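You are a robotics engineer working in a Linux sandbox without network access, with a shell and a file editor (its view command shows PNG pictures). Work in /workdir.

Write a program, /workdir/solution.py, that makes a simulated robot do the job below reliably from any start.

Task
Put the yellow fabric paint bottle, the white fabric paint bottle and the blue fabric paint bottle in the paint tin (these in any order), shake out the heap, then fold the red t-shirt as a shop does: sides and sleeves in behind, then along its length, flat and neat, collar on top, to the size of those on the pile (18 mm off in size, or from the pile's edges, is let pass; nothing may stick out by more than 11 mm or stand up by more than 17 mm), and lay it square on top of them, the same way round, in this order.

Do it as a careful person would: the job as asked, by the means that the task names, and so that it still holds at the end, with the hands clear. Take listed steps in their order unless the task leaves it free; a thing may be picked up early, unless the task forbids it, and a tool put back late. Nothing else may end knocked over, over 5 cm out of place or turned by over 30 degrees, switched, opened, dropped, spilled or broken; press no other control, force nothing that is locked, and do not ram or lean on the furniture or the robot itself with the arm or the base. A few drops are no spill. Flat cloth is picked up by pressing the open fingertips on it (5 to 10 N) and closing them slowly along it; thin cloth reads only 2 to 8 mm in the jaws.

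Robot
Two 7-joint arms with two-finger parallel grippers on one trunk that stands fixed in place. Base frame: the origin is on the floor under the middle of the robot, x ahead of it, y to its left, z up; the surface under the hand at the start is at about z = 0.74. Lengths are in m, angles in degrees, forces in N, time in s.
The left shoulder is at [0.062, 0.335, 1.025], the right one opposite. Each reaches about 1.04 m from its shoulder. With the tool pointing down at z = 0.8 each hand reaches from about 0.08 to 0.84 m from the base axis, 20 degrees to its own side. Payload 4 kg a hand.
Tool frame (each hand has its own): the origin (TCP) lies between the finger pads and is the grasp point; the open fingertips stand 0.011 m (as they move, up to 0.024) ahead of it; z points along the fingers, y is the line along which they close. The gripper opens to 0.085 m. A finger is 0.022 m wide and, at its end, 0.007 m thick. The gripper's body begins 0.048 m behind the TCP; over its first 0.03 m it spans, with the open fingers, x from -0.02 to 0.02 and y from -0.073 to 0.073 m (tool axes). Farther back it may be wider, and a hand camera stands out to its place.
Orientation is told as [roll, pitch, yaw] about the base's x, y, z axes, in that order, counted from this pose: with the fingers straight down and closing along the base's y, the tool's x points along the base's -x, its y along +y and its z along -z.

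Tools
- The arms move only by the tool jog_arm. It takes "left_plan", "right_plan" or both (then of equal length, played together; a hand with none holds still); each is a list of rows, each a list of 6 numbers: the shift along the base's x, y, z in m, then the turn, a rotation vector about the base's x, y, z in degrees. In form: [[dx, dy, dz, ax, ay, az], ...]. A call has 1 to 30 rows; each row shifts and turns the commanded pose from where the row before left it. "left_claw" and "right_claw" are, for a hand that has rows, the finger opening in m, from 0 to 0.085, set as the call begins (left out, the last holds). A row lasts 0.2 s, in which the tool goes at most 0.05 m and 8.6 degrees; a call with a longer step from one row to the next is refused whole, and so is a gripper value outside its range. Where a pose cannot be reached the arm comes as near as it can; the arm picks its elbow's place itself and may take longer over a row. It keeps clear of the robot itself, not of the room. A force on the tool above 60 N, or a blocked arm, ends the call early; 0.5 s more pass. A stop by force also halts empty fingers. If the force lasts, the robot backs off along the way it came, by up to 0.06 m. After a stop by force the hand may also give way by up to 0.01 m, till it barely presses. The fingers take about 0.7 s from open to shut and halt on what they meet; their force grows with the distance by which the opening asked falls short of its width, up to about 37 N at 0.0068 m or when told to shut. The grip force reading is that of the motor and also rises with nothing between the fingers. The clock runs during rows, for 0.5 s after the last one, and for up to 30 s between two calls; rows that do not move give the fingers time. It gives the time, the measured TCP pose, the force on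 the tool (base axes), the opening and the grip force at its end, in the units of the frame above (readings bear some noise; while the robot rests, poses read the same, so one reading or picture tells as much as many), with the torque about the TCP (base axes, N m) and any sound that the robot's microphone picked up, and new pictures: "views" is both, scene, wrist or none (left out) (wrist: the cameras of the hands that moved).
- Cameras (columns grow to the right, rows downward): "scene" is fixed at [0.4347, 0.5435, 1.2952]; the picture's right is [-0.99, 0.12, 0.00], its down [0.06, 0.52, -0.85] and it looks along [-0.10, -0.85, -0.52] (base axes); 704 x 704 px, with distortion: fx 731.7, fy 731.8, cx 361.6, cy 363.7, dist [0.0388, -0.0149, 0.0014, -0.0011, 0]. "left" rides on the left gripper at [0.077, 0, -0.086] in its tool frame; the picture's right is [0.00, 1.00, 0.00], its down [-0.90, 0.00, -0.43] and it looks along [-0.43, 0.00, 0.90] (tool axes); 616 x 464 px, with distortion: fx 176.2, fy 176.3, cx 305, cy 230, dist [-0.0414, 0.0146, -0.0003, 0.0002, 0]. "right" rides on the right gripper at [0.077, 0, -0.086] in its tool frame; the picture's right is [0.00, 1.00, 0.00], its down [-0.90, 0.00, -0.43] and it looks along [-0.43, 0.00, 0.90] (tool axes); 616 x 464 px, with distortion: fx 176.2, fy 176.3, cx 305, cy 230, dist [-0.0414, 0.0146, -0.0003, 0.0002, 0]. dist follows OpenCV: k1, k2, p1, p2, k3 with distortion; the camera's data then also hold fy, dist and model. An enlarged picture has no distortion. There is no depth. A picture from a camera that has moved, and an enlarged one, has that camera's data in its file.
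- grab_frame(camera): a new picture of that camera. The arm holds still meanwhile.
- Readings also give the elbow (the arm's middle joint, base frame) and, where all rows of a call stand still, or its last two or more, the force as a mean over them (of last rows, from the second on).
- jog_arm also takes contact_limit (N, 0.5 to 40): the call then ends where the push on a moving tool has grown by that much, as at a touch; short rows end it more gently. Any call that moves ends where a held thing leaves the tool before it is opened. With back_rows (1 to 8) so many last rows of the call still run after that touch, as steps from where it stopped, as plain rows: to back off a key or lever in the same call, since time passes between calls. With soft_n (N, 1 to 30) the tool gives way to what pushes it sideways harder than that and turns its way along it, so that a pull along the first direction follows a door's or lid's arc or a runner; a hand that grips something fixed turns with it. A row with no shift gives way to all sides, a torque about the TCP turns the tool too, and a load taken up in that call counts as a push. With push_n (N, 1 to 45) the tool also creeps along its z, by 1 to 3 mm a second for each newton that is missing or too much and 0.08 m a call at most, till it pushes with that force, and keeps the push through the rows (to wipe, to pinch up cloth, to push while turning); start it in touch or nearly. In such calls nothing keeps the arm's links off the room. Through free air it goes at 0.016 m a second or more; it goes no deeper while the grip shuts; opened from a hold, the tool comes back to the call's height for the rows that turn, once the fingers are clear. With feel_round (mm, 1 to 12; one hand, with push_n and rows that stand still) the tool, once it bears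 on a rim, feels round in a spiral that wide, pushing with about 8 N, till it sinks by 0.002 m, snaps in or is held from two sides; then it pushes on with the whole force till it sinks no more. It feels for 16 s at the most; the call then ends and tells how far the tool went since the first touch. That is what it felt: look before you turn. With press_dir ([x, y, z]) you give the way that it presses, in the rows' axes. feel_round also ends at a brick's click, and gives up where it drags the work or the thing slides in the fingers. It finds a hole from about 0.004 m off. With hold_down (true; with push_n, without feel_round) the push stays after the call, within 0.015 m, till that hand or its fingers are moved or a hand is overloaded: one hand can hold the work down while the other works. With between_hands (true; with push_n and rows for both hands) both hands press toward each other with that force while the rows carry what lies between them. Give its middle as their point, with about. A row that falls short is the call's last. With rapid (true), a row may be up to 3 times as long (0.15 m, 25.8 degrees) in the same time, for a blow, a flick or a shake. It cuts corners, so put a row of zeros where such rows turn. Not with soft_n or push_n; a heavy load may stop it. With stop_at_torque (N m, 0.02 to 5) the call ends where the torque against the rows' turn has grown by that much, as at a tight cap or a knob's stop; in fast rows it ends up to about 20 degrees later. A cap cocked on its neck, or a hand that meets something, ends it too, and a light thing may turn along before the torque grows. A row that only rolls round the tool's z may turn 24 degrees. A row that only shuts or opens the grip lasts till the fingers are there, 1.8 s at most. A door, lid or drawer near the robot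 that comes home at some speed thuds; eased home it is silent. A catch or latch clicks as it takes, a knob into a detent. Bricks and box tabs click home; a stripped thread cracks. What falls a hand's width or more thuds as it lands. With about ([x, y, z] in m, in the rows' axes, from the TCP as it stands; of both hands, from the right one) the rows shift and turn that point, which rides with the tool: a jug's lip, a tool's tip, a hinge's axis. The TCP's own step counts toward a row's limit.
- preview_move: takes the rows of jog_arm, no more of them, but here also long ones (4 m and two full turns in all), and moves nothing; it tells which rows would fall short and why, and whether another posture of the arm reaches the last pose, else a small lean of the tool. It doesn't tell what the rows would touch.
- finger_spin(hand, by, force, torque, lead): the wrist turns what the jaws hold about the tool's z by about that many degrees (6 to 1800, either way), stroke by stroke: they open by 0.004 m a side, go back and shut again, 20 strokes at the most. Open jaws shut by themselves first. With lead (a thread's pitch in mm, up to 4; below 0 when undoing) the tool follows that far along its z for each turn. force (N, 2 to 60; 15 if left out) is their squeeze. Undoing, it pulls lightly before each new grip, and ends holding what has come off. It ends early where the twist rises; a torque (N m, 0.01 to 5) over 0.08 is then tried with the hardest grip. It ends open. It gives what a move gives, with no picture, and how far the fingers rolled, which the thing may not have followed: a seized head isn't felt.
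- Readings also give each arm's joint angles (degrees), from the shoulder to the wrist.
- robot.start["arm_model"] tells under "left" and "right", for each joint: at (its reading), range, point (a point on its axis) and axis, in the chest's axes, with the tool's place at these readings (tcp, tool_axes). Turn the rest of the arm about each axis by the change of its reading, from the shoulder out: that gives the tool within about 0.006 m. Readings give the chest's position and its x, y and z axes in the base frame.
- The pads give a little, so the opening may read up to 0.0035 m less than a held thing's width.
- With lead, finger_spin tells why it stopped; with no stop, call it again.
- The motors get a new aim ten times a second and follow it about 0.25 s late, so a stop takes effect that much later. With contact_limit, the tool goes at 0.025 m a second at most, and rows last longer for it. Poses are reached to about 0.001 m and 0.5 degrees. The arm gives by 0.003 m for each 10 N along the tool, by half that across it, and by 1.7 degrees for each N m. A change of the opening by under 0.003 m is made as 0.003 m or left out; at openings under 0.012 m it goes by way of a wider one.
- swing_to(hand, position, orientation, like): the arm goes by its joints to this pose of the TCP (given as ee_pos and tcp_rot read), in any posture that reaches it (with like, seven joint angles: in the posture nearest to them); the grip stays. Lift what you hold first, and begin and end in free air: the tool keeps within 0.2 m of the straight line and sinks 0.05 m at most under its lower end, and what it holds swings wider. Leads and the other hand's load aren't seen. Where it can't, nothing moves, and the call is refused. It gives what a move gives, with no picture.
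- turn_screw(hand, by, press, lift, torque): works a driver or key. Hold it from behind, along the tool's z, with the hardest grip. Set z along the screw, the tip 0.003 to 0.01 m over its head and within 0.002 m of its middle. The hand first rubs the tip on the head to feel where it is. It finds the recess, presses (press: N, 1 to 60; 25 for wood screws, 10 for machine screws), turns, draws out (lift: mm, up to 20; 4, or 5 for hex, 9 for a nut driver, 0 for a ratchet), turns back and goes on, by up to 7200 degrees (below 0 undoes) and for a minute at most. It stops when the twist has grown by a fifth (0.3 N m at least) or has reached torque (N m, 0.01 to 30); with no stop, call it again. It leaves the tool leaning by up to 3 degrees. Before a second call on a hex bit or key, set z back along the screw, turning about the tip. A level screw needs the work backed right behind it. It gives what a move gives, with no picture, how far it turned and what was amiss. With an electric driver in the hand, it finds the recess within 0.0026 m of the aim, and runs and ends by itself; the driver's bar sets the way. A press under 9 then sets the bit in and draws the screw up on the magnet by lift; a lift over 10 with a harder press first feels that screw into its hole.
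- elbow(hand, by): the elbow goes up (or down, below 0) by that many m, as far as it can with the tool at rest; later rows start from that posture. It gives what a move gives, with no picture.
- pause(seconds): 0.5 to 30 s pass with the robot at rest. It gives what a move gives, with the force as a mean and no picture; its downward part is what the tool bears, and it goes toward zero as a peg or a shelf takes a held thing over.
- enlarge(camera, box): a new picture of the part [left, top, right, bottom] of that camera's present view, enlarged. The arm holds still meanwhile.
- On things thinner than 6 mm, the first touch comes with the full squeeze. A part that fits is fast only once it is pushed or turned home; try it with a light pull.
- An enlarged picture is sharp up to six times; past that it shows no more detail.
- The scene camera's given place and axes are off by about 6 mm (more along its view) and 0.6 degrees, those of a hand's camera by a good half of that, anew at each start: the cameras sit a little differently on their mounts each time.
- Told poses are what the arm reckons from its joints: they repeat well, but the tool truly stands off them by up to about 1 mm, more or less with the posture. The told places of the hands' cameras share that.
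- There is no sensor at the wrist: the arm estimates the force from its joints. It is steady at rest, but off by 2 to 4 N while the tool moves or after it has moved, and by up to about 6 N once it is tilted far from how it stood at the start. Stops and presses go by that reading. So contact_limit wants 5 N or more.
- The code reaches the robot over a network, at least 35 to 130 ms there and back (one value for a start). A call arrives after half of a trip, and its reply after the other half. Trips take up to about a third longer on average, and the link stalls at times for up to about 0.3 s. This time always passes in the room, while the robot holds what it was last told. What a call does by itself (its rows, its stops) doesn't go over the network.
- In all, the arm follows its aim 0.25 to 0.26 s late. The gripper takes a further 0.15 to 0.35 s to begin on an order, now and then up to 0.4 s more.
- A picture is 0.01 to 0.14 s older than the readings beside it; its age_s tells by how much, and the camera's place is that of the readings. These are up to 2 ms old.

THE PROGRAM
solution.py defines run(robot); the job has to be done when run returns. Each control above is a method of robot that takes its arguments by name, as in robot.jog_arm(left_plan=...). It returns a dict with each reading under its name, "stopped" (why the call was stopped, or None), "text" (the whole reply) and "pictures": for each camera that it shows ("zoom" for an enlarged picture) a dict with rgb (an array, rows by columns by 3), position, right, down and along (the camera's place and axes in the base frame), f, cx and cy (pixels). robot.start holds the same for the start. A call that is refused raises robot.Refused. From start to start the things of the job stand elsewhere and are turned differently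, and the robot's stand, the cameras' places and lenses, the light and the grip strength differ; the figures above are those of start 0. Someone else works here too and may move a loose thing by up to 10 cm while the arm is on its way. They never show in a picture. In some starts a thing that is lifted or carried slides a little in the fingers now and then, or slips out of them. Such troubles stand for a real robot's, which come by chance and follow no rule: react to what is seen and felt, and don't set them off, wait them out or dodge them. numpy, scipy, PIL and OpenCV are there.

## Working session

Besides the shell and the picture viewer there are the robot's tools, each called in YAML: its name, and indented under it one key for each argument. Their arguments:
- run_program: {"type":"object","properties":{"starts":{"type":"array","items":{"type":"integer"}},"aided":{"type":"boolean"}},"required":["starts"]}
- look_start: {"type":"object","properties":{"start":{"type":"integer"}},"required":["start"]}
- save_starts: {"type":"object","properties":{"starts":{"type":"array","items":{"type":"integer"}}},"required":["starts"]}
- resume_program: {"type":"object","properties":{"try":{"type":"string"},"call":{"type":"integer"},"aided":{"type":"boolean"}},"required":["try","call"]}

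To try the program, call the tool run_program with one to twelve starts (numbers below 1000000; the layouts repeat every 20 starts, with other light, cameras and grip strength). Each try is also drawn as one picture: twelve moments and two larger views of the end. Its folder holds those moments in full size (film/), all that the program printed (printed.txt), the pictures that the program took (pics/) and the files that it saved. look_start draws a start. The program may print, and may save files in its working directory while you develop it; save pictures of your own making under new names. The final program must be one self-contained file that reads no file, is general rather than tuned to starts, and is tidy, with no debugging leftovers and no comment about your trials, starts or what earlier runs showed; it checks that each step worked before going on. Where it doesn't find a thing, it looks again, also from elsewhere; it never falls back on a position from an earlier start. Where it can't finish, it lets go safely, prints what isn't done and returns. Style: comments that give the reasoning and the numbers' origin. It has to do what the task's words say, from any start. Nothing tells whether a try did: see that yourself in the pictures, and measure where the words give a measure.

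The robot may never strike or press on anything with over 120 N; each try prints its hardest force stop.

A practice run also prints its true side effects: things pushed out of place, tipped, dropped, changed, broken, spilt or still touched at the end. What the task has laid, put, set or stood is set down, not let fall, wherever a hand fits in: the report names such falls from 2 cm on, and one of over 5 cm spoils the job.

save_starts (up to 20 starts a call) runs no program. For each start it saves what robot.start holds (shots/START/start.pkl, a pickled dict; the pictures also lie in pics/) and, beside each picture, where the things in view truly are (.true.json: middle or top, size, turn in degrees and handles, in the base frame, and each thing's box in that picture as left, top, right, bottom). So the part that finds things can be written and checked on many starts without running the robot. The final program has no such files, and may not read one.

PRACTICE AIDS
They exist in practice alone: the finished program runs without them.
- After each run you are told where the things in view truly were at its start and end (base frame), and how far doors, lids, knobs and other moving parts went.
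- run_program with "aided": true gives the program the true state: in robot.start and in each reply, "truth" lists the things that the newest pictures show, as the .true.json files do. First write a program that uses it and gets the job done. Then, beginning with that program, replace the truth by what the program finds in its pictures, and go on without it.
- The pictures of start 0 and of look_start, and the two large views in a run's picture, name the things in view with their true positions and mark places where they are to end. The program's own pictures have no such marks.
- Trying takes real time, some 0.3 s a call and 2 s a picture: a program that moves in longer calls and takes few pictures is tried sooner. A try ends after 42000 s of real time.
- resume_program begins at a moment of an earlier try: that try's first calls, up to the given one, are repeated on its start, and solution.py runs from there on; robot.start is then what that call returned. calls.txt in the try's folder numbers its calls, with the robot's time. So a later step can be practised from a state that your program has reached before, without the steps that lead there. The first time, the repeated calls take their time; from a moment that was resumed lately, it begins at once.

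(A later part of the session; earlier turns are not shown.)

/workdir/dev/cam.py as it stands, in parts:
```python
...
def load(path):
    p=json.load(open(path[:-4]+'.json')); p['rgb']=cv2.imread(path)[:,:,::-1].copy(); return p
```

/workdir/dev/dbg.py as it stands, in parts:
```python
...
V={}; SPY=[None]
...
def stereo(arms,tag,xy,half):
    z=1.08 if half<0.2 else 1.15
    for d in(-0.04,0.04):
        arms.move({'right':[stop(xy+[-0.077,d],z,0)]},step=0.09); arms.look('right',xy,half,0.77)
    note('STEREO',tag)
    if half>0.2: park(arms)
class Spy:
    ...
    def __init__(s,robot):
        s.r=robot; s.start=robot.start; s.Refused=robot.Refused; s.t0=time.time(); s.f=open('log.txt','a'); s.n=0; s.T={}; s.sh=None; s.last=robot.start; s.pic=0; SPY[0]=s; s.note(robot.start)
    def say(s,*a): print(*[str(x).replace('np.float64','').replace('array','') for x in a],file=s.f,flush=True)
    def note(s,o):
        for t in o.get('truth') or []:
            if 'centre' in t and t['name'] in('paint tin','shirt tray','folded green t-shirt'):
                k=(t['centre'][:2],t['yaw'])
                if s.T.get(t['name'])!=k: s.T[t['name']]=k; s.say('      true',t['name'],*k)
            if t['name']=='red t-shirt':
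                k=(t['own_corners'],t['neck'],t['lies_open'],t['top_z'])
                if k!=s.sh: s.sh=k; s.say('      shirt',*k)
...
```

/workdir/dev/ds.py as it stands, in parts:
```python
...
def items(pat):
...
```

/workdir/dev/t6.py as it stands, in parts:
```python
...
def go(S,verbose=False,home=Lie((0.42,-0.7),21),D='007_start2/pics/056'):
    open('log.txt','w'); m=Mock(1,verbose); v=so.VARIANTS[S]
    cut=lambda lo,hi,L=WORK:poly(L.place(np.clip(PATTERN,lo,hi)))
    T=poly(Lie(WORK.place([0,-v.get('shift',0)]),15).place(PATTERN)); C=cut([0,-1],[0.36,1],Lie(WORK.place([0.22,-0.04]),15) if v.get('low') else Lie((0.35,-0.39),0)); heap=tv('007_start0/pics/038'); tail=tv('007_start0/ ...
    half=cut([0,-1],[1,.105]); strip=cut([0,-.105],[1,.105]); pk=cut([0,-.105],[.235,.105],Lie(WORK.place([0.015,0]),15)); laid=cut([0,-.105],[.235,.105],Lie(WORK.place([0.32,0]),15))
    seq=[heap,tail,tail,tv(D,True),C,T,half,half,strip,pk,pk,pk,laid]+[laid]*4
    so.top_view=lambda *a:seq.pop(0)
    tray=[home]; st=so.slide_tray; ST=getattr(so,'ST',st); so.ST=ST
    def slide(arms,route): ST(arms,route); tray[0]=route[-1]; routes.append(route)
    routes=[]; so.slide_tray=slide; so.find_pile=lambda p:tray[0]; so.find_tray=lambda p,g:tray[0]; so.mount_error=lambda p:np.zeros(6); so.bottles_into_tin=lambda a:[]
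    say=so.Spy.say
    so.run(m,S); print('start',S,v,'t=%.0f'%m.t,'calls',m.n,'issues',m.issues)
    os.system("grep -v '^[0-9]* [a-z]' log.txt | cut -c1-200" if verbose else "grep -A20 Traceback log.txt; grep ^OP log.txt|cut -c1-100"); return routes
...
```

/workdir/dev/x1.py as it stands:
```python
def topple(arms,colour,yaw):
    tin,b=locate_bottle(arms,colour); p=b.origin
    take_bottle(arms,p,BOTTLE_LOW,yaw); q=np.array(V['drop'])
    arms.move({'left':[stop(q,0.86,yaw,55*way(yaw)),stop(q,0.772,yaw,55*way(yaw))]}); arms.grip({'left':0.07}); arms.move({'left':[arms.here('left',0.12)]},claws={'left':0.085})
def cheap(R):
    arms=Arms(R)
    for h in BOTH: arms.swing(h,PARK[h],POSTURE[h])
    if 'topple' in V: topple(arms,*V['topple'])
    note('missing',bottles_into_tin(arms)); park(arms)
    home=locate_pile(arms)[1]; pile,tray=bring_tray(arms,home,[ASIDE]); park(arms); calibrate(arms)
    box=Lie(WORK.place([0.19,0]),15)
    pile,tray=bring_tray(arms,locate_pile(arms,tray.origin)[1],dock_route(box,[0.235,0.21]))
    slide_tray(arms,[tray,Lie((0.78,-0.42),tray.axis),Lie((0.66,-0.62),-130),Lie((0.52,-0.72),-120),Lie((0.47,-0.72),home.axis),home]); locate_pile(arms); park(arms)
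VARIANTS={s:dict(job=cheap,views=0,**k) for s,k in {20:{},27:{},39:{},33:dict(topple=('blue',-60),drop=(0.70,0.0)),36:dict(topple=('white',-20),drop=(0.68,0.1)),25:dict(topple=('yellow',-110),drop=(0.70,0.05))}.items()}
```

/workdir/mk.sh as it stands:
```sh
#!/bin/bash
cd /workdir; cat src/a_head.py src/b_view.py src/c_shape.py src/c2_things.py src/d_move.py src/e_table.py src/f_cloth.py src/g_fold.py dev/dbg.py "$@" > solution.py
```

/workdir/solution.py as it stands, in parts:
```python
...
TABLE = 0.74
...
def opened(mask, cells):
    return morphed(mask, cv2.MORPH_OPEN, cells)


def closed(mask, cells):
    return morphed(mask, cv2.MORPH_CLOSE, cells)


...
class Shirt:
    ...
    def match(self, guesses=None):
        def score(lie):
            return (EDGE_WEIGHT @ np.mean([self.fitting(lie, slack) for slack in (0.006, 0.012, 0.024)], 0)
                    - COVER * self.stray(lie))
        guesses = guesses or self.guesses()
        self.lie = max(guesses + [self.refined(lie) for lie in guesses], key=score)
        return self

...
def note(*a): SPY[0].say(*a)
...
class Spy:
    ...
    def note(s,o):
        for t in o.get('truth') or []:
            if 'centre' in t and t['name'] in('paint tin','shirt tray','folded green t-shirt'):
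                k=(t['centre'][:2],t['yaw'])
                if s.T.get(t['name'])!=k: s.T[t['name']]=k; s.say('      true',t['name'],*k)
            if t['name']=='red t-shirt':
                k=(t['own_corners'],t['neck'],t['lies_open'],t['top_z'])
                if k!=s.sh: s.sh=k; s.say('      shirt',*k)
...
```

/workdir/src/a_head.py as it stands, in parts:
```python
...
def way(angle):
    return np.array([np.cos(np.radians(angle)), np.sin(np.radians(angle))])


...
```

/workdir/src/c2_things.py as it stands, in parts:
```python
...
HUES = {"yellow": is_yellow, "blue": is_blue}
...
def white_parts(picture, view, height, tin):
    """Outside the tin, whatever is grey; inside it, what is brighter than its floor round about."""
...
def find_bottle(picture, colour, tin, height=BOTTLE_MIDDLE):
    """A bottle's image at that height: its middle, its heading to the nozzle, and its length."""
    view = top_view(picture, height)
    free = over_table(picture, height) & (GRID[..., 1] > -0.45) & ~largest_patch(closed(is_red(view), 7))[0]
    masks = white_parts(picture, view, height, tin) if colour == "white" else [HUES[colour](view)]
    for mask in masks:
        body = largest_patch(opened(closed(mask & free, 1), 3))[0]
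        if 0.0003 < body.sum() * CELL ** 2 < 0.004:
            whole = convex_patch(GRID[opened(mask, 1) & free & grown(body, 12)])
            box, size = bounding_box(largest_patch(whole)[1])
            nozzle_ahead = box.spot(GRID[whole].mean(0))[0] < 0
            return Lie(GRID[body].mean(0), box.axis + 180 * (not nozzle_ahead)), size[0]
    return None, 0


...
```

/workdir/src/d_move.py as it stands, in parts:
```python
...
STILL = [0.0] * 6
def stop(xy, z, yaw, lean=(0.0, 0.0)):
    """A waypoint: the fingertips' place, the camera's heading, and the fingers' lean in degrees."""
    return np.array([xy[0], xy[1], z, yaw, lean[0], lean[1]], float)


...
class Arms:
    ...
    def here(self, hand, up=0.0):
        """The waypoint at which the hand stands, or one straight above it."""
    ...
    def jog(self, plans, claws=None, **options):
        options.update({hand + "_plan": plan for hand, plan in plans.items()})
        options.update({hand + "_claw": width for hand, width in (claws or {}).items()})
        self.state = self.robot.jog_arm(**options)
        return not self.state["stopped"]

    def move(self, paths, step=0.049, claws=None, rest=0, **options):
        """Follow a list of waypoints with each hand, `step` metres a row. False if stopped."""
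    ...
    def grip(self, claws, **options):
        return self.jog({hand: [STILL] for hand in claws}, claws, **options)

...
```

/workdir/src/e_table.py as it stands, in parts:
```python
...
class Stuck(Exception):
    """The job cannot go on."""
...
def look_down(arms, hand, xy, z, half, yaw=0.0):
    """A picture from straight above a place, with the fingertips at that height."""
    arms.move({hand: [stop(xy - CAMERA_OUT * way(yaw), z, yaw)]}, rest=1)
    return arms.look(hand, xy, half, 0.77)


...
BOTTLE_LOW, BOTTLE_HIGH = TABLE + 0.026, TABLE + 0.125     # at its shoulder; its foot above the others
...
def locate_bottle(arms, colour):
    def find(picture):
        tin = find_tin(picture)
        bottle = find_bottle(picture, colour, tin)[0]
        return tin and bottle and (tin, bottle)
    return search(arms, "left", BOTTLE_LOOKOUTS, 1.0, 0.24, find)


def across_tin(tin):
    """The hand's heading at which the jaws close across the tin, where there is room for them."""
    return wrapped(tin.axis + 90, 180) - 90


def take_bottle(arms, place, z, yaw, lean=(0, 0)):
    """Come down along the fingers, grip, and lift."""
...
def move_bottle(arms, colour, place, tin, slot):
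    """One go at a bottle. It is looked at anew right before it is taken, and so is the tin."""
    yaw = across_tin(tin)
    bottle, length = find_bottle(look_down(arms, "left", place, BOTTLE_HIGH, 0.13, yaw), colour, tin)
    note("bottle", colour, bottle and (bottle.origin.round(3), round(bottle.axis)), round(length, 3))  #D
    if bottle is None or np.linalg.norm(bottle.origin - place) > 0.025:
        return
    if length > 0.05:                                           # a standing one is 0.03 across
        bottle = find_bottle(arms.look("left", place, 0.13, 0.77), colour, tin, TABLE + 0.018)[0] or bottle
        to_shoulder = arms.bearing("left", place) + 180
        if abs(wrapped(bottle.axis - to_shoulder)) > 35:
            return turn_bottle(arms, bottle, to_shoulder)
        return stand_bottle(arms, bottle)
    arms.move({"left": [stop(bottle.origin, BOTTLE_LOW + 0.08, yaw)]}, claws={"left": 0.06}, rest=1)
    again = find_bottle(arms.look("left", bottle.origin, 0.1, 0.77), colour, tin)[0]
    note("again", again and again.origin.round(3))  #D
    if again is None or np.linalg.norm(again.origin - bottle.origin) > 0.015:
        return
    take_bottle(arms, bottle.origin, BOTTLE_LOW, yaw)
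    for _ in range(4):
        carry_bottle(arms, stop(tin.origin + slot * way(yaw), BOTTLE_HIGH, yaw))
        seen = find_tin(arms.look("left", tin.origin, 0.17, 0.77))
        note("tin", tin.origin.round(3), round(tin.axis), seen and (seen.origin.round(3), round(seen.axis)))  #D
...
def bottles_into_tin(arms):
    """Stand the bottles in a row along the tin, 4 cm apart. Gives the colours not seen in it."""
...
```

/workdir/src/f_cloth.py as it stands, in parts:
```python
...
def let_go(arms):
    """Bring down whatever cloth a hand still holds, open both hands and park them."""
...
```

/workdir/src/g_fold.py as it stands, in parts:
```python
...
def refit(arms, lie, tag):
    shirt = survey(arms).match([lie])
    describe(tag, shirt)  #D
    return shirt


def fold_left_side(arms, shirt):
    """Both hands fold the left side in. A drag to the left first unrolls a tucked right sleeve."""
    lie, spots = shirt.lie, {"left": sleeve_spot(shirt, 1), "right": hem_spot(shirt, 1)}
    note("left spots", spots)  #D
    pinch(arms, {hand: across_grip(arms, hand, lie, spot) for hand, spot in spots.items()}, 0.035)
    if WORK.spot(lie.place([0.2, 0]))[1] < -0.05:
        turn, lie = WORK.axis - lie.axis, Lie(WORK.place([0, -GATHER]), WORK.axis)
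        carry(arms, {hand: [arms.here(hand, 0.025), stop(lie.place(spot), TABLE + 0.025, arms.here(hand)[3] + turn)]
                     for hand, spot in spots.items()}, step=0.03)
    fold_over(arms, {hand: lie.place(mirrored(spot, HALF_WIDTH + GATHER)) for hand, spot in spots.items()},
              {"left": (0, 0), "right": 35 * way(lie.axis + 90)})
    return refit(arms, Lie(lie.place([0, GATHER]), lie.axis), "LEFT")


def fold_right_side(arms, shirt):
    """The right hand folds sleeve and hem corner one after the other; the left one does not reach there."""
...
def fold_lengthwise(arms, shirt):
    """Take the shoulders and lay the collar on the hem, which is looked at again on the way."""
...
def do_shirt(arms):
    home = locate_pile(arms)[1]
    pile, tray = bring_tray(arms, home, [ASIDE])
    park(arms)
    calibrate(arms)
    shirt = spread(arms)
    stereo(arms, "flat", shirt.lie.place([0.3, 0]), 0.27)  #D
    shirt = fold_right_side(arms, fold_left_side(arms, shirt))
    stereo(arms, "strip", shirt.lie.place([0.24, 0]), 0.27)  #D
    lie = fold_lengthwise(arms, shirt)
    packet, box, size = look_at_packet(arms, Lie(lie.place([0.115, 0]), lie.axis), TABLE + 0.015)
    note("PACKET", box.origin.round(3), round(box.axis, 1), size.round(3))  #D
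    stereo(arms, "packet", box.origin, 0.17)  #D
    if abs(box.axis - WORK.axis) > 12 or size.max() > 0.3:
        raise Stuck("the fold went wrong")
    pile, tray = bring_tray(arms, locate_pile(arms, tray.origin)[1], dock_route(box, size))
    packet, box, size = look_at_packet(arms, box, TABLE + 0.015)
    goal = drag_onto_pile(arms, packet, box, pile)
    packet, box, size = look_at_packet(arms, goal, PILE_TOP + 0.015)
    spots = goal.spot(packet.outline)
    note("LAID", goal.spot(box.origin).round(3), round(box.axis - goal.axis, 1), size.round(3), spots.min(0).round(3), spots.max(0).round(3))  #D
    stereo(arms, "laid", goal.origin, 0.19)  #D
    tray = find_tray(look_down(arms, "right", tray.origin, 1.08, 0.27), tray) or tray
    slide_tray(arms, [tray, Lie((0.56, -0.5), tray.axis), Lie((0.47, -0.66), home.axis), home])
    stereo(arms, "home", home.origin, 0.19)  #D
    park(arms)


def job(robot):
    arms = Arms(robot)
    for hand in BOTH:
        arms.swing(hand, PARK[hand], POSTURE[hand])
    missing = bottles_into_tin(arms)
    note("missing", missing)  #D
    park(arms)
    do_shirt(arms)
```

View /workdir/v/a.jpg

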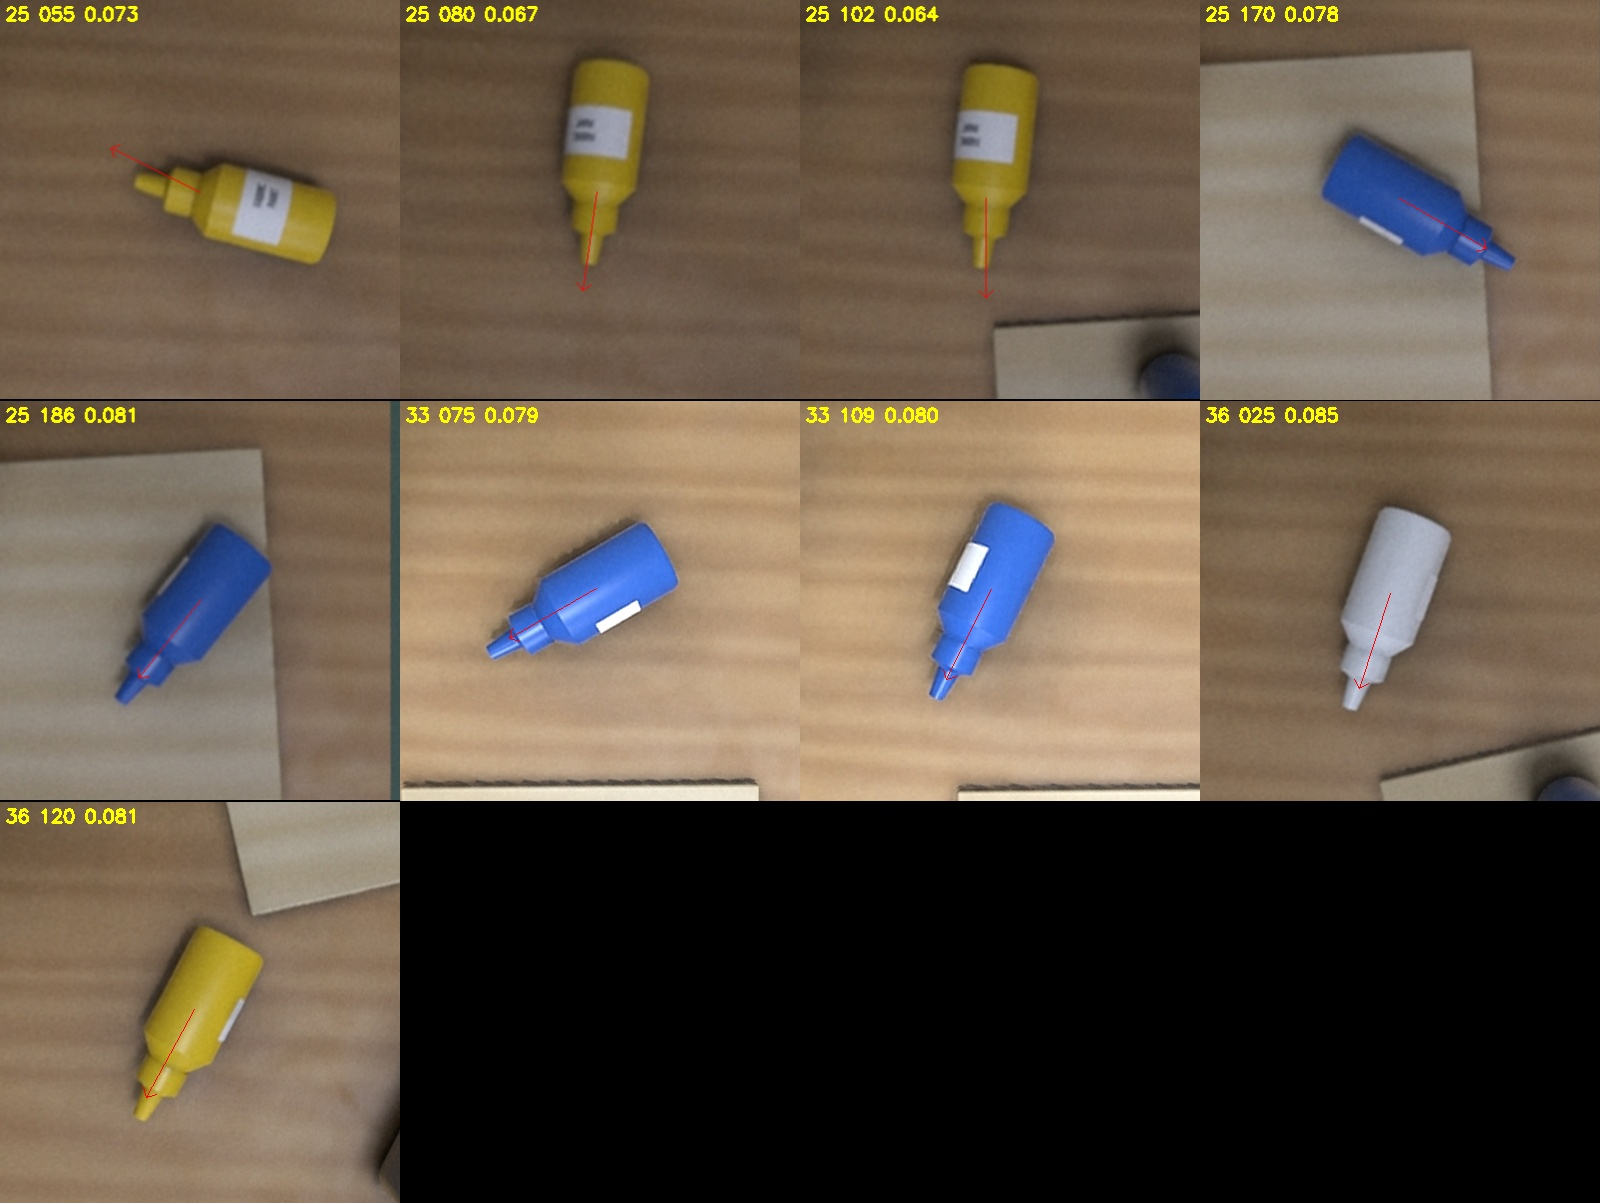

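```bash
cd /workdir; python3 - <<'E'
p='src/c2_things.py'; s=open(p).read()
s=s.replace('''    masks = white_parts(picture, view, height, tin) if colour == "white" else [HUES[colour](view)]
''','''    if colour == "white":
        masks = white_parts(picture, view, height, tin)
    else:
        masks = [closed(opened(HUES[colour](view) & free, 1), 7)]       # bridging the 22 mm label
''')
open(p,'w').write(s)
p='src/e_table.py'; s=open(p).read()
a=s.index('    yaw = across_tin(tin)\n    bottle, length'); b=s.index('        to_shoulder =')
s=s[:a]+'''    yaw = across_tin(tin)
    for _ in range(3):                                          # till the camera is straight above it
        picture = look_down(arms, "left", place, BOTTLE_HIGH, 0.13, yaw)
        bottle, length = find_bottle(picture, colour, tin)
        note("bottle", colour, bottle and (bottle.origin.round(3), round(bottle.axis)), round(length, 3))  #D
        if bottle is None:
            return
        if np.linalg.norm(bottle.origin - place) < 0.02:
            break
        place = bottle.origin
    if length > 0.05:                                           # a standing one is 0.03 across
        bottle = find_bottle(picture, colour, tin, TABLE + 0.018)[0] or bottle
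'''+s[b:]
open(p,'w').write(s)
E
./mk.sh dev/x1.py; python3 /tmp/q2.py; cat > /tmp/q3.py <<'E'
import sys,glob,json,re,time; sys.path[:0]=['/workdir','/workdir/dev']
import solution as so, numpy as np, cv2
from solution import *
from cam import load
for d in sorted(glob.glob('/workdir/runs/012*')):
    L=open(d+'/log.txt').read().split('\n'); Z=sorted(glob.glob(d+'/pics/*_zoom.png')); k=-1; last=None
    for l in L:
        if re.match(r'\d+ enlarge',l): k+=1
        m=re.match(r'(bottle|locate) (yellow|blue)',l)
        if m and l!=last:
            p=load(Z[k]); b,ln=find_bottle(p,m[2],None); print(d[-2:],l[:90],'->',b and b.origin.round(3),round(ln,3))
        last=l
E
python3 /tmp/q3.py | cut -c1-150 | head -70
```

```text
20 locate yellow (([0.386, 0.01 ]), 93, ([0.497, 0.062])) -> [0.497 0.062] 0.03
20 bottle yellow (([0.501, 0.06 ]), -90) 0.03 -> [0.501 0.06 ] 0.03
20 locate yellow (([0.386, 0.01 ]), 93, ([0.384, 0.054])) -> [0.384 0.054] 0.03
20 locate blue (([0.386, 0.01 ]), 94, ([0.583, 0.023])) -> [0.583 0.023] 0.032
20 bottle blue (([0.589, 0.021]), 0) 0.028 -> [0.589 0.021] 0.028
20 locate blue (([0.387, 0.01 ]), 93, ([ 0.389, -0.026])) -> [ 0.389 -0.026] 0.032
25 locate yellow (([0.346, 0.015]), 69, ([0.725, 0.06 ])) -> [0.72 0.04] 0.073
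25 bottle yellow (([0.724, 0.066]), 74) 0.062 -> [0.72  0.049] 0.07
25 locate yellow (([0.346, 0.015]), 68, ([0.722, 0.055])) -> [0.741 0.053] 0.074
25 bottle yellow (([0.72 , 0.062]), -180) 0.054 -> [0.739 0.06 ] 0.066
25 locate yellow (([0.348, 0.013]), 69, ([0.654, 0.034])) -> [0.654 0.034] 0.06
25 bottle yellow (([0.656, 0.06 ]), -180) 0.054 -> [0.676 0.057] 0.067
25 locate yellow (([0.347, 0.013]), 67, ([0.654, 0.034])) -> [0.654 0.034] 0.062
25 bottle yellow (([0.656, 0.06 ]), -180) 0.054 -> [0.675 0.057] 0.067
25 locate yellow (([0.347, 0.013]), 68, ([0.656, 0.033])) -> [0.657 0.033] 0.066
25 bottle yellow (([0.656, 0.06 ]), -180) 0.056 -> [0.676 0.057] 0.068
25 locate yellow (([0.347, 0.013]), 68, ([0.655, 0.034])) -> [0.655 0.034] 0.062
25 bottle yellow (([0.656, 0.06 ]), -180) 0.056 -> [0.676 0.057] 0.068
25 locate yellow (([0.347, 0.013]), 68, ([0.654, 0.034])) -> [0.654 0.034] 0.06
25 bottle yellow (([0.656, 0.06 ]), -180) 0.056 -> [0.676 0.057] 0.068
25 locate yellow (([0.347, 0.013]), 68, ([0.655, 0.034])) -> [0.655 0.034] 0.062
25 bottle yellow (([0.656, 0.06 ]), -180) 0.054 -> [0.676 0.057] 0.066
25 locate blue (([0.346, 0.015]), 68, ([ 0.583, -0.014])) -> [ 0.583 -0.014] 0.032
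25 bottle blue (([ 0.576, -0.012]), 90) 0.03 -> [ 0.576 -0.012] 0.03
25 locate blue (([0.346, 0.015]), 68, ([ 0.546, -0.053])) -> [ 0.546 -0.053] 0.069
25 bottle blue (([ 0.547, -0.055]), -117) 0.065 -> [ 0.547 -0.055] 0.065
25 locate blue (([0.346, 0.015]), 68, ([ 0.545, -0.057])) -> [ 0.545 -0.057] 0.07
25 bottle blue (([ 0.546, -0.059]), 141) 0.066 -> [ 0.546 -0.059] 0.066
25 locate blue (([0.346, 0.015]), 68, ([ 0.555, -0.068])) -> [ 0.555 -0.068] 0.03
25 bottle blue (([ 0.549, -0.066]), -90) 0.028 -> [ 0.549 -0.066] 0.028
25 locate blue (([0.346, 0.015]), 68, ([ 0.334, -0.027])) -> [ 0.334 -0.027] 0.039
27 locate yellow (([ 0.369, -0.047]), 104, ([0.494, 0.028])) -> [0.494 0.028] 0.03
27 bottle yellow (([0.495, 0.03 ]), -180) 0.03 -> [0.495 0.03 ] 0.03
27 locate yellow (([ 0.369, -0.047]), 104, ([ 0.359, -0.01 ])) -> [ 0.359 -0.01 ] 0.03
27 locate blue (([ 0.369, -0.047]), 104, ([ 0.581, -0.009])) -> [ 0.581 -0.009] 0.03
27 bottle blue (([ 0.584, -0.006]), -180) 0.028 -> [ 0.584 -0.006] 0.028
27 locate blue (([ 0.369, -0.047]), 104, ([ 0.379, -0.089])) -> [ 0.379 -0.088] 0.032
33 locate yellow (([ 0.367, -0.063]), 69, ([0.497, 0.06 ])) -> [0.497 0.06 ] 0.03
33 bottle yellow (([0.501, 0.063]), -90) 0.03 -> [0.501 0.063] 0.03
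33 locate yellow (([ 0.367, -0.063]), 69, ([ 0.379, -0.03 ])) -> [ 0.379 -0.03 ] 0.028
33 locate blue (([ 0.365, -0.062]), 69, ([ 0.67 , -0.005])) -> [ 0.669 -0.006] 0.066
33 bottle blue (([0.691, 0.008]), 120) 0.065 -> [0.691 0.008] 0.065
33 locate blue (([ 0.365, -0.062]), 69, ([ 0.67 , -0.005])) -> [ 0.67  -0.007] 0.066
33 bottle blue (([0.691, 0.008]), 120) 0.065 -> [0.691 0.008] 0.065
33 locate blue (([ 0.366, -0.062]), 69, ([0.665, 0.055])) -> [0.665 0.055] 0.046
33 bottle blue (([0.693, 0.073]), 153) 0.067 -> [0.694 0.073] 0.067
33 locate blue (([ 0.365, -0.062]), 68, ([0.667, 0.054])) -> [0.667 0.054] 0.052
33 bottle blue (([0.695, 0.072]), 153) 0.064 -> [0.693 0.073] 0.064
33 locate blue (([ 0.365, -0.062]), 69, ([0.665, 0.055])) -> [0.665 0.055] 0.048
33 bottle blue (([0.694, 0.073]), 153) 0.067 -> [0.694 0.073] 0.067
33 locate blue (([ 0.366, -0.062]), 69, ([0.665, 0.055])) -> [0.665 0.056] 0.046
33 bottle blue (([0.694, 0.073]), 153) 0.067 -> [0.694 0.073] 0.067
33 locate blue (([ 0.365, -0.061]), 69, ([0.666, 0.055])) -> [0.666 0.056] 0.048
33 bottle blue (([0.693, 0.073]), 153) 0.064 -> [0.694 0.073] 0.064
33 locate blue (([ 0.366, -0.062]), 69, ([0.664, 0.056])) -> [0.664 0.056] 0.046
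33 bottle blue (([0.694, 0.073]), 153) 0.067 -> [0.694 0.073] 0.067
36 locate yellow (([ 0.346, -0.052]), 62, ([0.494, 0.061])) -> [0.494 0.061] 0.03
36 bottle yellow (([0.491, 0.059]), -90) 0.03 -> [0.491 0.059] 0.03
36 locate yellow (([ 0.347, -0.051]), 63, ([0.419, 0.096])) -> [0.419 0.096] 0.07
36 bottle yellow (([0.414, 0.102]), 151) 0.068 -> [0.414 0.102] 0.068
36 locate yellow (([ 0.346, -0.051]), 61, ([0.423, 0.098])) -> [0.423 0.098] 0.039
36 bottle yellow (([0.42 , 0.099]), 0) 0.03 -> [0.42  0.099] 0.03
36 locate yellow (([ 0.346, -0.052]), 62, ([ 0.367, -0.017])) -> [ 0.366 -0.017] 0.028
36 locate blue (([ 0.346, -0.051]), 62, ([0.586, 0.035])) -> [0.586 0.035] 0.032
36 bottle blue (([0.583, 0.034]), -90) 0.03 -> [0.583 0.034] 0.03
36 locate blue (([ 0.346, -0.052]), 62, ([ 0.328, -0.087])) -> [ 0.328 -0.087] 0.046
39 locate yellow (([ 0.35 , -0.063]), 116, ([0.497, 0.064])) -> [0.497 0.064] 0.028
39 bottle yellow (([0.5  , 0.062]), -90) 0.03 -> [0.5   0.062] 0.03
39 locate yellow (([ 0.35 , -0.064]), 115, ([ 0.334, -0.024])) -> [ 0.334 -0.024] 0.028
39 locate blue (([ 0.35 , -0.063]), 116, ([0.582, 0.021])) -> [0.582 0.021] 0.034
```

```bash
cd /workdir; python3 - <<'E'
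p='dev/dbg.py'; s=open(p).read()
s=s.replace("    note('STEREO',tag)\n","    note('STEREO',tag,SPY[0].full)\n")
s=s.replace("s.pic=0;","s.pic=0; s.full=None;")
s=s.replace("                k=(t['own_corners']","                s.full={a:b for a,b in t.items() if a not in('name','box')}; k=(t['own_corners']")
open(p,'w').write(s)
p='src/g_fold.py'; s=open(p).read()
s=s.replace('''    stereo(arms, "home", home.origin, 0.19)  #D
''','''    stereo(arms, "home", home.origin, 0.19)  #D
    after(arms, home)  #D
''')
s=s.replace('''    missing = bottles_into_tin(arms)
''','''    if "topple" in V: topple(arms, *V["topple"])  #D
    missing = bottles_into_tin(arms)
''')
open(p,'w').write(s)
E
cat > dev/w6.py <<'E'
def topple(arms,colour,yaw):
    tin,b=locate_bottle(arms,colour); p=b.origin
    take_bottle(arms,p,BOTTLE_LOW,yaw); q=np.array(V['drop'])
    arms.move({'left':[stop(q,0.86,yaw,55*way(yaw)),stop(q,0.772,yaw,55*way(yaw))]}); arms.grip({'left':0.07}); arms.move({'left':[arms.here('left',0.12)]},claws={'left':0.085})
def after(arms,home):
    if not V.get('pat') or time.time()-SPY[0].t0>8000: return
    for spot in([0.085,0.07],[0.085,-0.07],[-0.085,-0.07],[-0.085,0.07]):
        p=home.place(spot); arms.move({'right':[stop(p,0.86,90),stop(p,0.82,90)]},claws={'right':0.04})
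        arms.jog({'right':[STILL]*6},push_n=V['pat']); arms.move({'right':[arms.here('right',0.06)]},views='scene')
    stereo(arms,'patted',home.origin,0.19)
VARIANTS={21:dict(low=1,ramp=0.05,pat=8),
 47:dict(shift=0.13,drift=0.10,order=-1,ramp=0.09,tw=0.05),
 22:dict(order=1,cw=0.05,ci=0.012,ramp=0.13,tw=0.03,pat=20),
 26:dict(shift=0.13,order=1,cw=0.045,ci=0.015,rise=0.10,ramp=0.05,tw=0.06,pat=8),
 28:dict(low=1,order=-1,cw=0.07,ci=0.025,rise=0.11,ramp=0.07,tw=0.04,topple=('yellow',-110),drop=(0.70,0.05)),
 31:dict(shift=0.13,drift=0.10,order=1,cw=0.06,ci=0.02,rise=0.18,ramp=0.035,tw=0.05,pat=15)}
E
./mk.sh dev/w6.py; sed -i "s/so.bottles_into_tin=lambda a:\[\]/so.bottles_into_tin=lambda a:[]; so.topple=lambda *a:0/" dev/t6.py; python3 dev/t6.py 21 47 22 26 28 31 2>&1 | grep -v '^  #' | cut -c1-250
```

```text
  swing left [17. 22.  2. 84. -1. 75. -1.] 0.0
  swing right [-0. 11.  0. 71. -0. 93.  0.] 0.0
  swing right [-0. 11.  0. 71. -0. 93.  0.] 0.0
  swing right [-0. 11.  0. 71. -0. 93.  0.] 0.0
missing []
pile (([ 0.42, -0.7 ]), 21.0) (([ 0.42, -0.7 ]), 21.0)
pile (([ 0.39 , -0.865]), 0.0) (([ 0.39 , -0.865]), 0.0)
mount [0. 0. 0. 0. 0. 0.]
STATE 0.028 [ 0.137 -0.233] 4.0     0.00 0.00 0.09 [[0.0, 0.0, 0.0, -0.029, -0.091], [0.0, 0.0, 0.0, -0.245, -0.207]]
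OP heap
tail [ 0.624 -0.178] 0.459
tail [ 0.624 -0.178] 0.459
STATE 0.102 [ 0.825 -0.18 ] -138.2  YOKE   0.00 0.15 1.00 [[0.0, -0.093, 0.031, 0.146, 0.238], [0.0, -0.19, -0.183, -0.256, -0.205]]
OP cuffs {'left': ([ 0.40616301, -0.22314734]), 'right': ([ 0.67297619, -0.61091667])}
STATE 0.144 [ 0.504 -0.373] 15.0 HEM    1.00 1.00 0.00 [[0.175, 0.176, 0.177, 0.26, 0.0], [-0.175, -0.176, -0.177, -0.259, 0.0]]
OP hem {'left': ([ 0.463, -0.205]), 'right': ([ 0.551, -0.539])}
STATE 0.181 [ 0.285 -0.389] 15.0 HEM YOKE  FLAT 1.00 1.00 1.00 [[0.175, 0.176, 0.178, 0.262, 0.208], [-0.176, -0.177, -0.178, -0.264, -0.21]]
STEREO flat None
left spots {'left': ([0.337, 0.253]), 'right': ([0.02066023, 0.16236613])}
LEFT 0.141 [ 0.285 -0.393] 14.7  YOKE   0.83 0.50 0.88 [[0.112, 0.112, 0.113, 0.113, 0.114], [-0.172, -0.173, -0.173, -0.256, -0.206]]
right spot [ 0.337 -0.253] -0.11097578554170559
RIGHT 0.141 [ 0.285 -0.393] 14.8  YOKE   0.83 0.50 0.88 [[0.112, 0.112, 0.113, 0.113, 0.113], [-0.172, -0.173, -0.173, -0.256, -0.206]]
right spot [ 0.02244399 -0.15945354] -0.11097578554170559
RIGHT 0.101 [ 0.285 -0.393] 14.8  YOKE   0.64 0.00 0.70 [[0.112, 0.112, 0.113, 0.113, 0.113], [-0.106, -0.105, -0.105, -0.103, -0.104]]
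STEREO strip None
STRIP [ 0.285 -0.39 ] 15.1 [[0.109, 0.109, 0.109, 0.109, 0.109, 0.109, 0.109, 0.108, 0.108, 0.108, 0.108, 0.108, 0.109], [-0.109, -0.109, -0.109, -0.109, -0.109, -0.109, -0.109, -0.109, -0.108, -0.108
HEM [0.012 0.012 0.012 0.013 0.013 0.013 0.013 0.012 0.013] [[0.109, 0.109, 0.109], [-0.108, -0.108, -0.108]]
PACKET [ 0.413 -0.356] 14.9 [0.245 0.22 ]
STEREO packet None
pile (([ 0.39 , -0.865]), 0.0) (([ 0.39 , -0.865]), 0.0)
pile (([ 0.7148, -0.275 ]), (-165.1)) (([ 0.7148, -0.275 ]), (-165.1))
drag spots {'left': ([0.10918231, 0.08311775]), 'right': ([ 0.10940737, -0.08280401])}
LAID [-0.007  0.   ] 0.1 [0.245 0.22 ] [-0.129 -0.108] [0.114 0.109]
STEREO laid None
STEREO home None
STEREO patted None
OP heap
OP cuffs {'left': ([ 0.40616301, -0.22314734]), 'right': ([ 0.67297619, -0.61091667])}
OP hem {'left': ([ 0.349, -0.217]), 'right': ([ 0.349, -0.563])}
OP heap
OP cuffs {'left': ([ 0.40616301, -0.22314734]), 'right': ([ 0.67297619, -0.61091667])}
OP hem {'left': ([ 0.349, -0.217]), 'right': ([ 0.349, -0.563])}
OP heap
OP cuffs {'left': ([ 0.40616301, -0.22314734]), 'right': ([ 0.67297619, -0.61091667])}
OP hem {'left': ([ 0.349, -0.217]), 'right': ([ 0.349, -0.563])}
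OP heap
OP cuffs {'left': ([ 0.40616301, -0.22314734]), 'right': ([ 0.67297619, -0.61091667])}
OP hem {'left': ([ 0.463, -0.205]), 'right': ([ 0.551, -0.539])}
OP heap
OP cuffs {'left': ([ 0.40616301, -0.22314734]), 'right': ([ 0.67297619, -0.61091667])}
OP hem {'left': ([ 0.349, -0.217]), 'right': ([ 0.349, -0.563])}
 r[32, 39, 43, 141, -25, 9, 43]
  swing right [-0. 11.  0. 71. -0. 93.  0.] 0.0
start 21 {'low': 1, 'ramp': 0.05, 'pat': 8} t=277 calls 141 issues []
start 47 {'shift': 0.13, 'drift': 0.1, 'order': -1, 'ramp': 0.09, 'tw': 0.05} t=262 calls 129 issues []
start 22 {'order': 1, 'cw': 0.05, 'ci': 0.012, 'ramp': 0.13, 'tw': 0.03, 'pat': 20} t=285 calls 143 issues []
start 26 {'shift': 0.13, 'order': 1, 'cw': 0.045, 'ci': 0.015, 'rise': 0.1, 'ramp': 0.05, 'tw': 0.06, 'pat': 8} t=283 calls 143 issues []
start 28 {'low': 1, 'order': -1, 'cw': 0.07, 'ci': 0.025, 'rise': 0.11, 'ramp': 0.07, 'tw': 0.04, 'topple': ('yellow', -110), 'drop': (0.7, 0.05)} t=259 calls 128 issues []
start 31 {'shift': 0.13, 'drift': 0.1, 'order': 1, 'cw': 0.06, 'ci': 0.02, 'rise': 0.18, 'ramp': 0.035, 'tw': 0.05, 'pat': 15} t=284 calls 143 issues []
packet 0.036 gingham 0.053 board 0.056 [ 0.233 -1.   ] [ 0.987 -0.092]
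packet 0.0 gingham 0.12 board 0.056 [ 0.227 -0.882] [ 0.899 -0.105]
```

```bash
cd /workdir; python3 - <<'E'
p='src/g_fold.py'; s=open(p).read()
s=s.replace('''def fold_left_side(arms, shirt):''','''def tried(arms, step, shirt):
    for _ in range(3):
        try:
            return step(arms, shirt)
        except Slipped:
            note("SLIPPED")  #D
            let_go(arms)
            shirt = refit(arms, shirt.lie, "AGAIN")
    raise Stuck("the cloth slips")


def fold_left_side(arms, shirt):''')
s=s.replace("shirt = fold_right_side(arms, fold_left_side(arms, shirt))","shirt = tried(arms, fold_right_side, tried(arms, fold_left_side, shirt))")
s=s.replace("lie = fold_lengthwise(arms, shirt)\n","lie = tried(arms, fold_lengthwise, shirt)\n")
open(p,'w').write(s)
E
./mk.sh dev/w6.py; python3 dev/t6.py 21 47 2>&1 | grep  '^start\|Trace' | cut -c1-250
```

```text
start 21 {'low': 1, 'ramp': 0.05, 'pat': 8} t=277 calls 141 issues []
start 47 {'shift': 0.13, 'drift': 0.1, 'order': -1, 'ramp': 0.09, 'tw': 0.05} t=262 calls 129 issues []
```

run_program:
  starts: [21,47,22,26,28,31]
  aided: true

```text
start 21: the program ran to its end; ended at 370 s after 183 calls; force stops 0; side effects: tee tray was pushed out of place; picture: runs/013_start21/film.png
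truly, at the start (base frame, m): fabric paint bottle middle [0.494, 0.068, 0.784], turned -86.0 degrees; paint tin top [0.34, -0.029, 0.744], turned -57.0 degrees; fabric paint bottle middle [0.506, -0.022, 0.784], turned -86.0 degrees; fabric paint bottle middle [0.582, 0.029, 0.784], turned -86.0 degrees; red t-shirt middle [0.485, -0.362, 0.777], its own corners (two of the hem, then the upper outer ends) [[0.497, -0.43, 0.742], [0.468, -0.385, 0.742], [0.475, -0.252, 0.741], [0.548, -0.376, 0.745]], the middle of its top edge [0.492, -0.328, 0.798], 16% lying open; mixing board middle [0.537, 0.026, 0.742], turned -86.0 degrees; paint tin middle [0.34, -0.029, 0.757], turned -57.0 degrees
truly, at the end (base frame, m): fabric paint bottle middle [0.319, 0.011, 0.783], turned -86.0 degrees; fabric paint bottle middle [0.342, -0.023, 0.783], turned -86.0 degrees; fabric paint bottle middle [0.362, -0.057, 0.783], turned -86.0 degrees; red t-shirt middle [0.555, -0.407, 0.747], its own corners (two of the hem, then the upper outer ends) [[0.455, -0.353, 0.757], [0.689, -0.141, 0.743], [0.333, -0.282, 0.748], [0.694, -0.619, 0.752]], the middle of its top edge [0.433, -0.552, 0.742], 65% lying open; mixing board middle [0.537, 0.026, 0.742], turned -86.0 degrees; paint tin middle [0.34, -0.029, 0.757], turned -57.0 degrees

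start 47: the program ran to its end; ended at 316 s after 167 calls; force stops 0; side effects: tee tray was pushed out of place; picture: runs/013_start47/film.png
truly, at the start (base frame, m): fabric paint bottle middle [0.496, 0.028, 0.784], turned -84.0 degrees; paint tin top [0.37, -0.046, 0.744], turned -76.0 degrees; fabric paint bottle middle [0.51, -0.061, 0.784], turned -84.0 degrees; fabric paint bottle middle [0.585, -0.008, 0.784], turned -84.0 degrees; red t-shirt middle [0.484, -0.34, 0.775], its own corners (two of the hem, then the upper outer ends) [[0.404, -0.335, 0.742], [0.479, -0.317, 0.741], [0.501, -0.438, 0.741], [0.423, -0.267, 0.743]], the middle of its top edge [0.575, -0.393, 0.741], 17% lying open; folded green t-shirt middle [0.437, -0.669, 0.777], turned -96.0 degrees; mixing board middle [0.54, -0.013, 0.742], turned -84.0 degrees; paint tin middle [0.37, -0.046, 0.757], turned -76.0 degrees; folded blue t-shirt middle [0.443, -0.673, 0.756], turned -97.0 degrees; shirt tray middle [0.441, -0.67, 0.747], turned -96.0 degrees
truly, at the end (base frame, m): fabric paint bottle middle [0.362, -0.013, 0.783], turned -84.0 degrees; paint tin top [0.37, -0.046, 0.744], turned -76.0 degrees; fabric paint bottle middle [0.372, -0.051, 0.783], turned -84.0 degrees; fabric paint bottle middle [0.382, -0.09, 0.783], turned -84.0 degrees; red t-shirt middle [0.55, -0.45, 0.745], its own corners (two of the hem, then the upper outer ends) [[0.361, -0.681, 0.742], [0.282, -0.352, 0.762], [0.575, -0.246, 0.741], [0.68, -0.587, 0.747]], the middle of its top edge [0.764, -0.391, 0.742], 93% lying open; mixing board middle [0.54, -0.013, 0.742], turned -84.0 degrees; paint tin middle [0.37, -0.046, 0.757], turned -76.0 degrees

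start 22: the program ran to its end; ended at 513 s after 273 calls; force stops 0; side effects: tee tray was pushed out of place; picture: runs/013_start22/film.png
truly, at the start (base frame, m): fabric paint bottle middle [0.5, 0.06, 0.784], turned -90.0 degrees; paint tin top [0.346, 0.017, 0.744], turned -108.0 degrees; fabric paint bottle middle [0.505, -0.03, 0.784], turned -90.0 degrees; fabric paint bottle middle [0.585, 0.015, 0.784], turned -90.0 degrees; red t-shirt middle [0.465, -0.338, 0.777], its own corners (two of the hem, then the upper outer ends) [[0.453, -0.27, 0.742], [0.483, -0.314, 0.742], [0.475, -0.447, 0.741], [0.402, -0.324, 0.745]], the middle of its top edge [0.458, -0.372, 0.798], 16% lying open; paint tin middle [0.346, 0.017, 0.757], turned -108.0 degrees; mixing board middle [0.54, 0.015, 0.742], turned -90.0 degrees; folded green t-shirt middle [0.418, -0.723, 0.777], turned -78.0 degrees; folded blue t-shirt middle [0.427, -0.714, 0.756], turned -79.0 degrees; shirt tray middle [0.422, -0.722, 0.747], turned -79.0 degrees
truly, at the end (base frame, m): fabric paint bottle middle [0.364, 0.051, 0.783], turned -89.0 degrees; paint tin top [0.346, 0.017, 0.744], turned -108.0 degrees; fabric paint bottle middle [0.352, 0.014, 0.783], turned -90.0 degrees; fabric paint bottle middle [0.338, -0.025, 0.783], turned -83.0 degrees; red t-shirt middle [0.704, -0.298, 0.799], its own corners (two of the hem, then the upper outer ends) [[0.615, -0.374, 0.799], [0.571, -0.253, 0.796], [0.658, -0.225, 0.8], [0.743, -0.382, 0.797]], the middle of its top edge [0.596, -0.336, 0.792], 29% lying open; mixing board middle [0.54, 0.015, 0.742], turned -90.0 degrees; paint tin middle [0.346, 0.017, 0.757], turned -108.0 degrees

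start 26: the program ran to its end; ended at 564 s after 285 calls; force stops 0; side effects: none; picture: runs/013_start26/film.png
truly, at the start (base frame, m): fabric paint bottle middle [0.495, 0.042, 0.784], turned -87.0 degrees; paint tin top [0.366, -0.006, 0.744], turned -87.0 degrees; fabric paint bottle middle [0.504, -0.047, 0.784], turned -87.0 degrees; fabric paint bottle middle [0.582, 0.002, 0.784], turned -87.0 degrees; red t-shirt middle [0.485, -0.362, 0.777], its own corners (two of the hem, then the upper outer ends) [[0.497, -0.43, 0.742], [0.468, -0.385, 0.742], [0.475, -0.252, 0.741], [0.548, -0.376, 0.745]], the middle of its top edge [0.492, -0.328, 0.798], 16% lying open; paint tin middle [0.366, -0.006, 0.757], turned -87.0 degrees
truly, at the end (base frame, m): fabric paint bottle middle [0.37, 0.038, 0.783], turned -87.0 degrees; paint tin top [0.366, -0.006, 0.744], turned -87.0 degrees; fabric paint bottle middle [0.372, -0.002, 0.783], turned -87.0 degrees; fabric paint bottle middle [0.374, -0.043, 0.783], turned -87.0 degrees; red t-shirt middle [0.418, -0.687, 0.798], its own corners (two of the hem, then the upper outer ends) [[0.522, -0.639, 0.797], [0.559, -0.738, 0.777], [0.396, -0.785, 0.787], [0.412, -0.714, 0.798]], the middle of its top edge [0.517, -0.695, 0.793], 29% lying open; mixing board middle [0.537, 0.0, 0.742], turned -87.0 degrees; paint tin middle [0.366, -0.006, 0.757], turned -87.0 degrees
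truly, parts that move: blue gift mailer left wall top turns from 90 (shut) to 0 (open) degrees: 0 at the start, 0 to 0 on the way, 0 at the end; blue gift mailer left inner wall turns from 90 (shut) to 0 (open) degrees: 0 at the start, 0 to 0 on the way, 0 at the end

start 28: the program ran to its end; ended at 544 s after 288 calls; force stops 0; side effects: tee tray was pushed out of place; picture: runs/013_start28/film.png
truly, at the start (base frame, m): fabric paint bottle middle [0.5, 0.06, 0.784], turned -90.0 degrees; paint tin top [0.349, 0.058, 0.744], turned -89.0 degrees; fabric paint bottle middle [0.505, -0.03, 0.784], turned -90.0 degrees; fabric paint bottle middle [0.585, 0.015, 0.784], turned -90.0 degrees; red t-shirt middle [0.485, -0.362, 0.777], its own corners (two of the hem, then the upper outer ends) [[0.497, -0.43, 0.742], [0.468, -0.385, 0.742], [0.475, -0.252, 0.741], [0.548, -0.376, 0.745]], the middle of its top edge [0.492, -0.328, 0.798], 16% lying open; mixing board middle [0.54, 0.015, 0.742], turned -90.0 degrees; paint tin middle [0.349, 0.058, 0.757], turned -89.0 degrees; folded green t-shirt middle [0.426, -0.689, 0.777], turned -91.0 degrees; folded blue t-shirt middle [0.432, -0.689, 0.756], turned -92.0 degrees; shirt tray middle [0.43, -0.689, 0.747], turned -92.0 degrees
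truly, at the end (base frame, m): fabric paint bottle middle [0.356, 0.106, 0.783], turned 22.0 degrees; paint tin top [0.35, 0.058, 0.744], turned -89.0 degrees; fabric paint bottle middle [0.356, 0.066, 0.783], turned -90.0 degrees; fabric paint bottle middle [0.357, 0.026, 0.783], turned -95.0 degrees; red t-shirt middle [0.493, -0.332, 0.748], its own corners (two of the hem, then the upper outer ends) [[0.543, -0.516, 0.742], [0.327, -0.541, 0.741], [0.243, -0.249, 0.763], [0.758, -0.205, 0.744]], the middle of its top edge [0.508, -0.304, 0.746], 66% lying open; mixing board middle [0.54, 0.015, 0.742], turned -90.0 degrees; paint tin middle [0.35, 0.058, 0.757], turned -89.0 degrees

start 31: the program ran to its end; ended at 457 s after 248 calls; force stops 0; side effects: tee pile was pushed out of place; picture: runs/013_start31/film.png
truly, at the start (base frame, m): fabric paint bottle middle [0.491, 0.046, 0.784], turned -74.0 degrees; paint tin top [0.36, -0.011, 0.744], turned -66.0 degrees; fabric paint bottle middle [0.52, -0.039, 0.784], turned -74.0 degrees; fabric paint bottle middle [0.585, 0.026, 0.784], turned -74.0 degrees; red t-shirt middle [0.466, -0.36, 0.775], its own corners (two of the hem, then the upper outer ends) [[0.547, -0.364, 0.742], [0.471, -0.383, 0.741], [0.45, -0.262, 0.741], [0.527, -0.433, 0.743]], the middle of its top edge [0.375, -0.307, 0.741], 17% lying open; paint tin middle [0.36, -0.011, 0.757], turned -66.0 degrees; mixing board middle [0.541, 0.014, 0.742], turned -74.0 degrees
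truly, at the end (base frame, m): fabric paint bottle middle [0.346, 0.031, 0.783], turned -74.0 degrees; paint tin top [0.36, -0.011, 0.744], turned -66.0 degrees; fabric paint bottle middle [0.363, -0.006, 0.783], turned -74.0 degrees; fabric paint bottle middle [0.38, -0.043, 0.783], turned -74.0 degrees; red t-shirt middle [0.426, -0.76, 0.794], its own corners (two of the hem, then the upper outer ends) [[0.513, -0.695, 0.775], [0.52, -0.813, 0.777], [0.458, -0.826, 0.793], [0.449, -0.673, 0.799]], the middle of its top edge [0.541, -0.738, 0.773], 28% lying open; mixing board middle [0.541, 0.014, 0.742], turned -74.0 degrees; paint tin middle [0.36, -0.011, 0.757], turned -66.0 degrees
```

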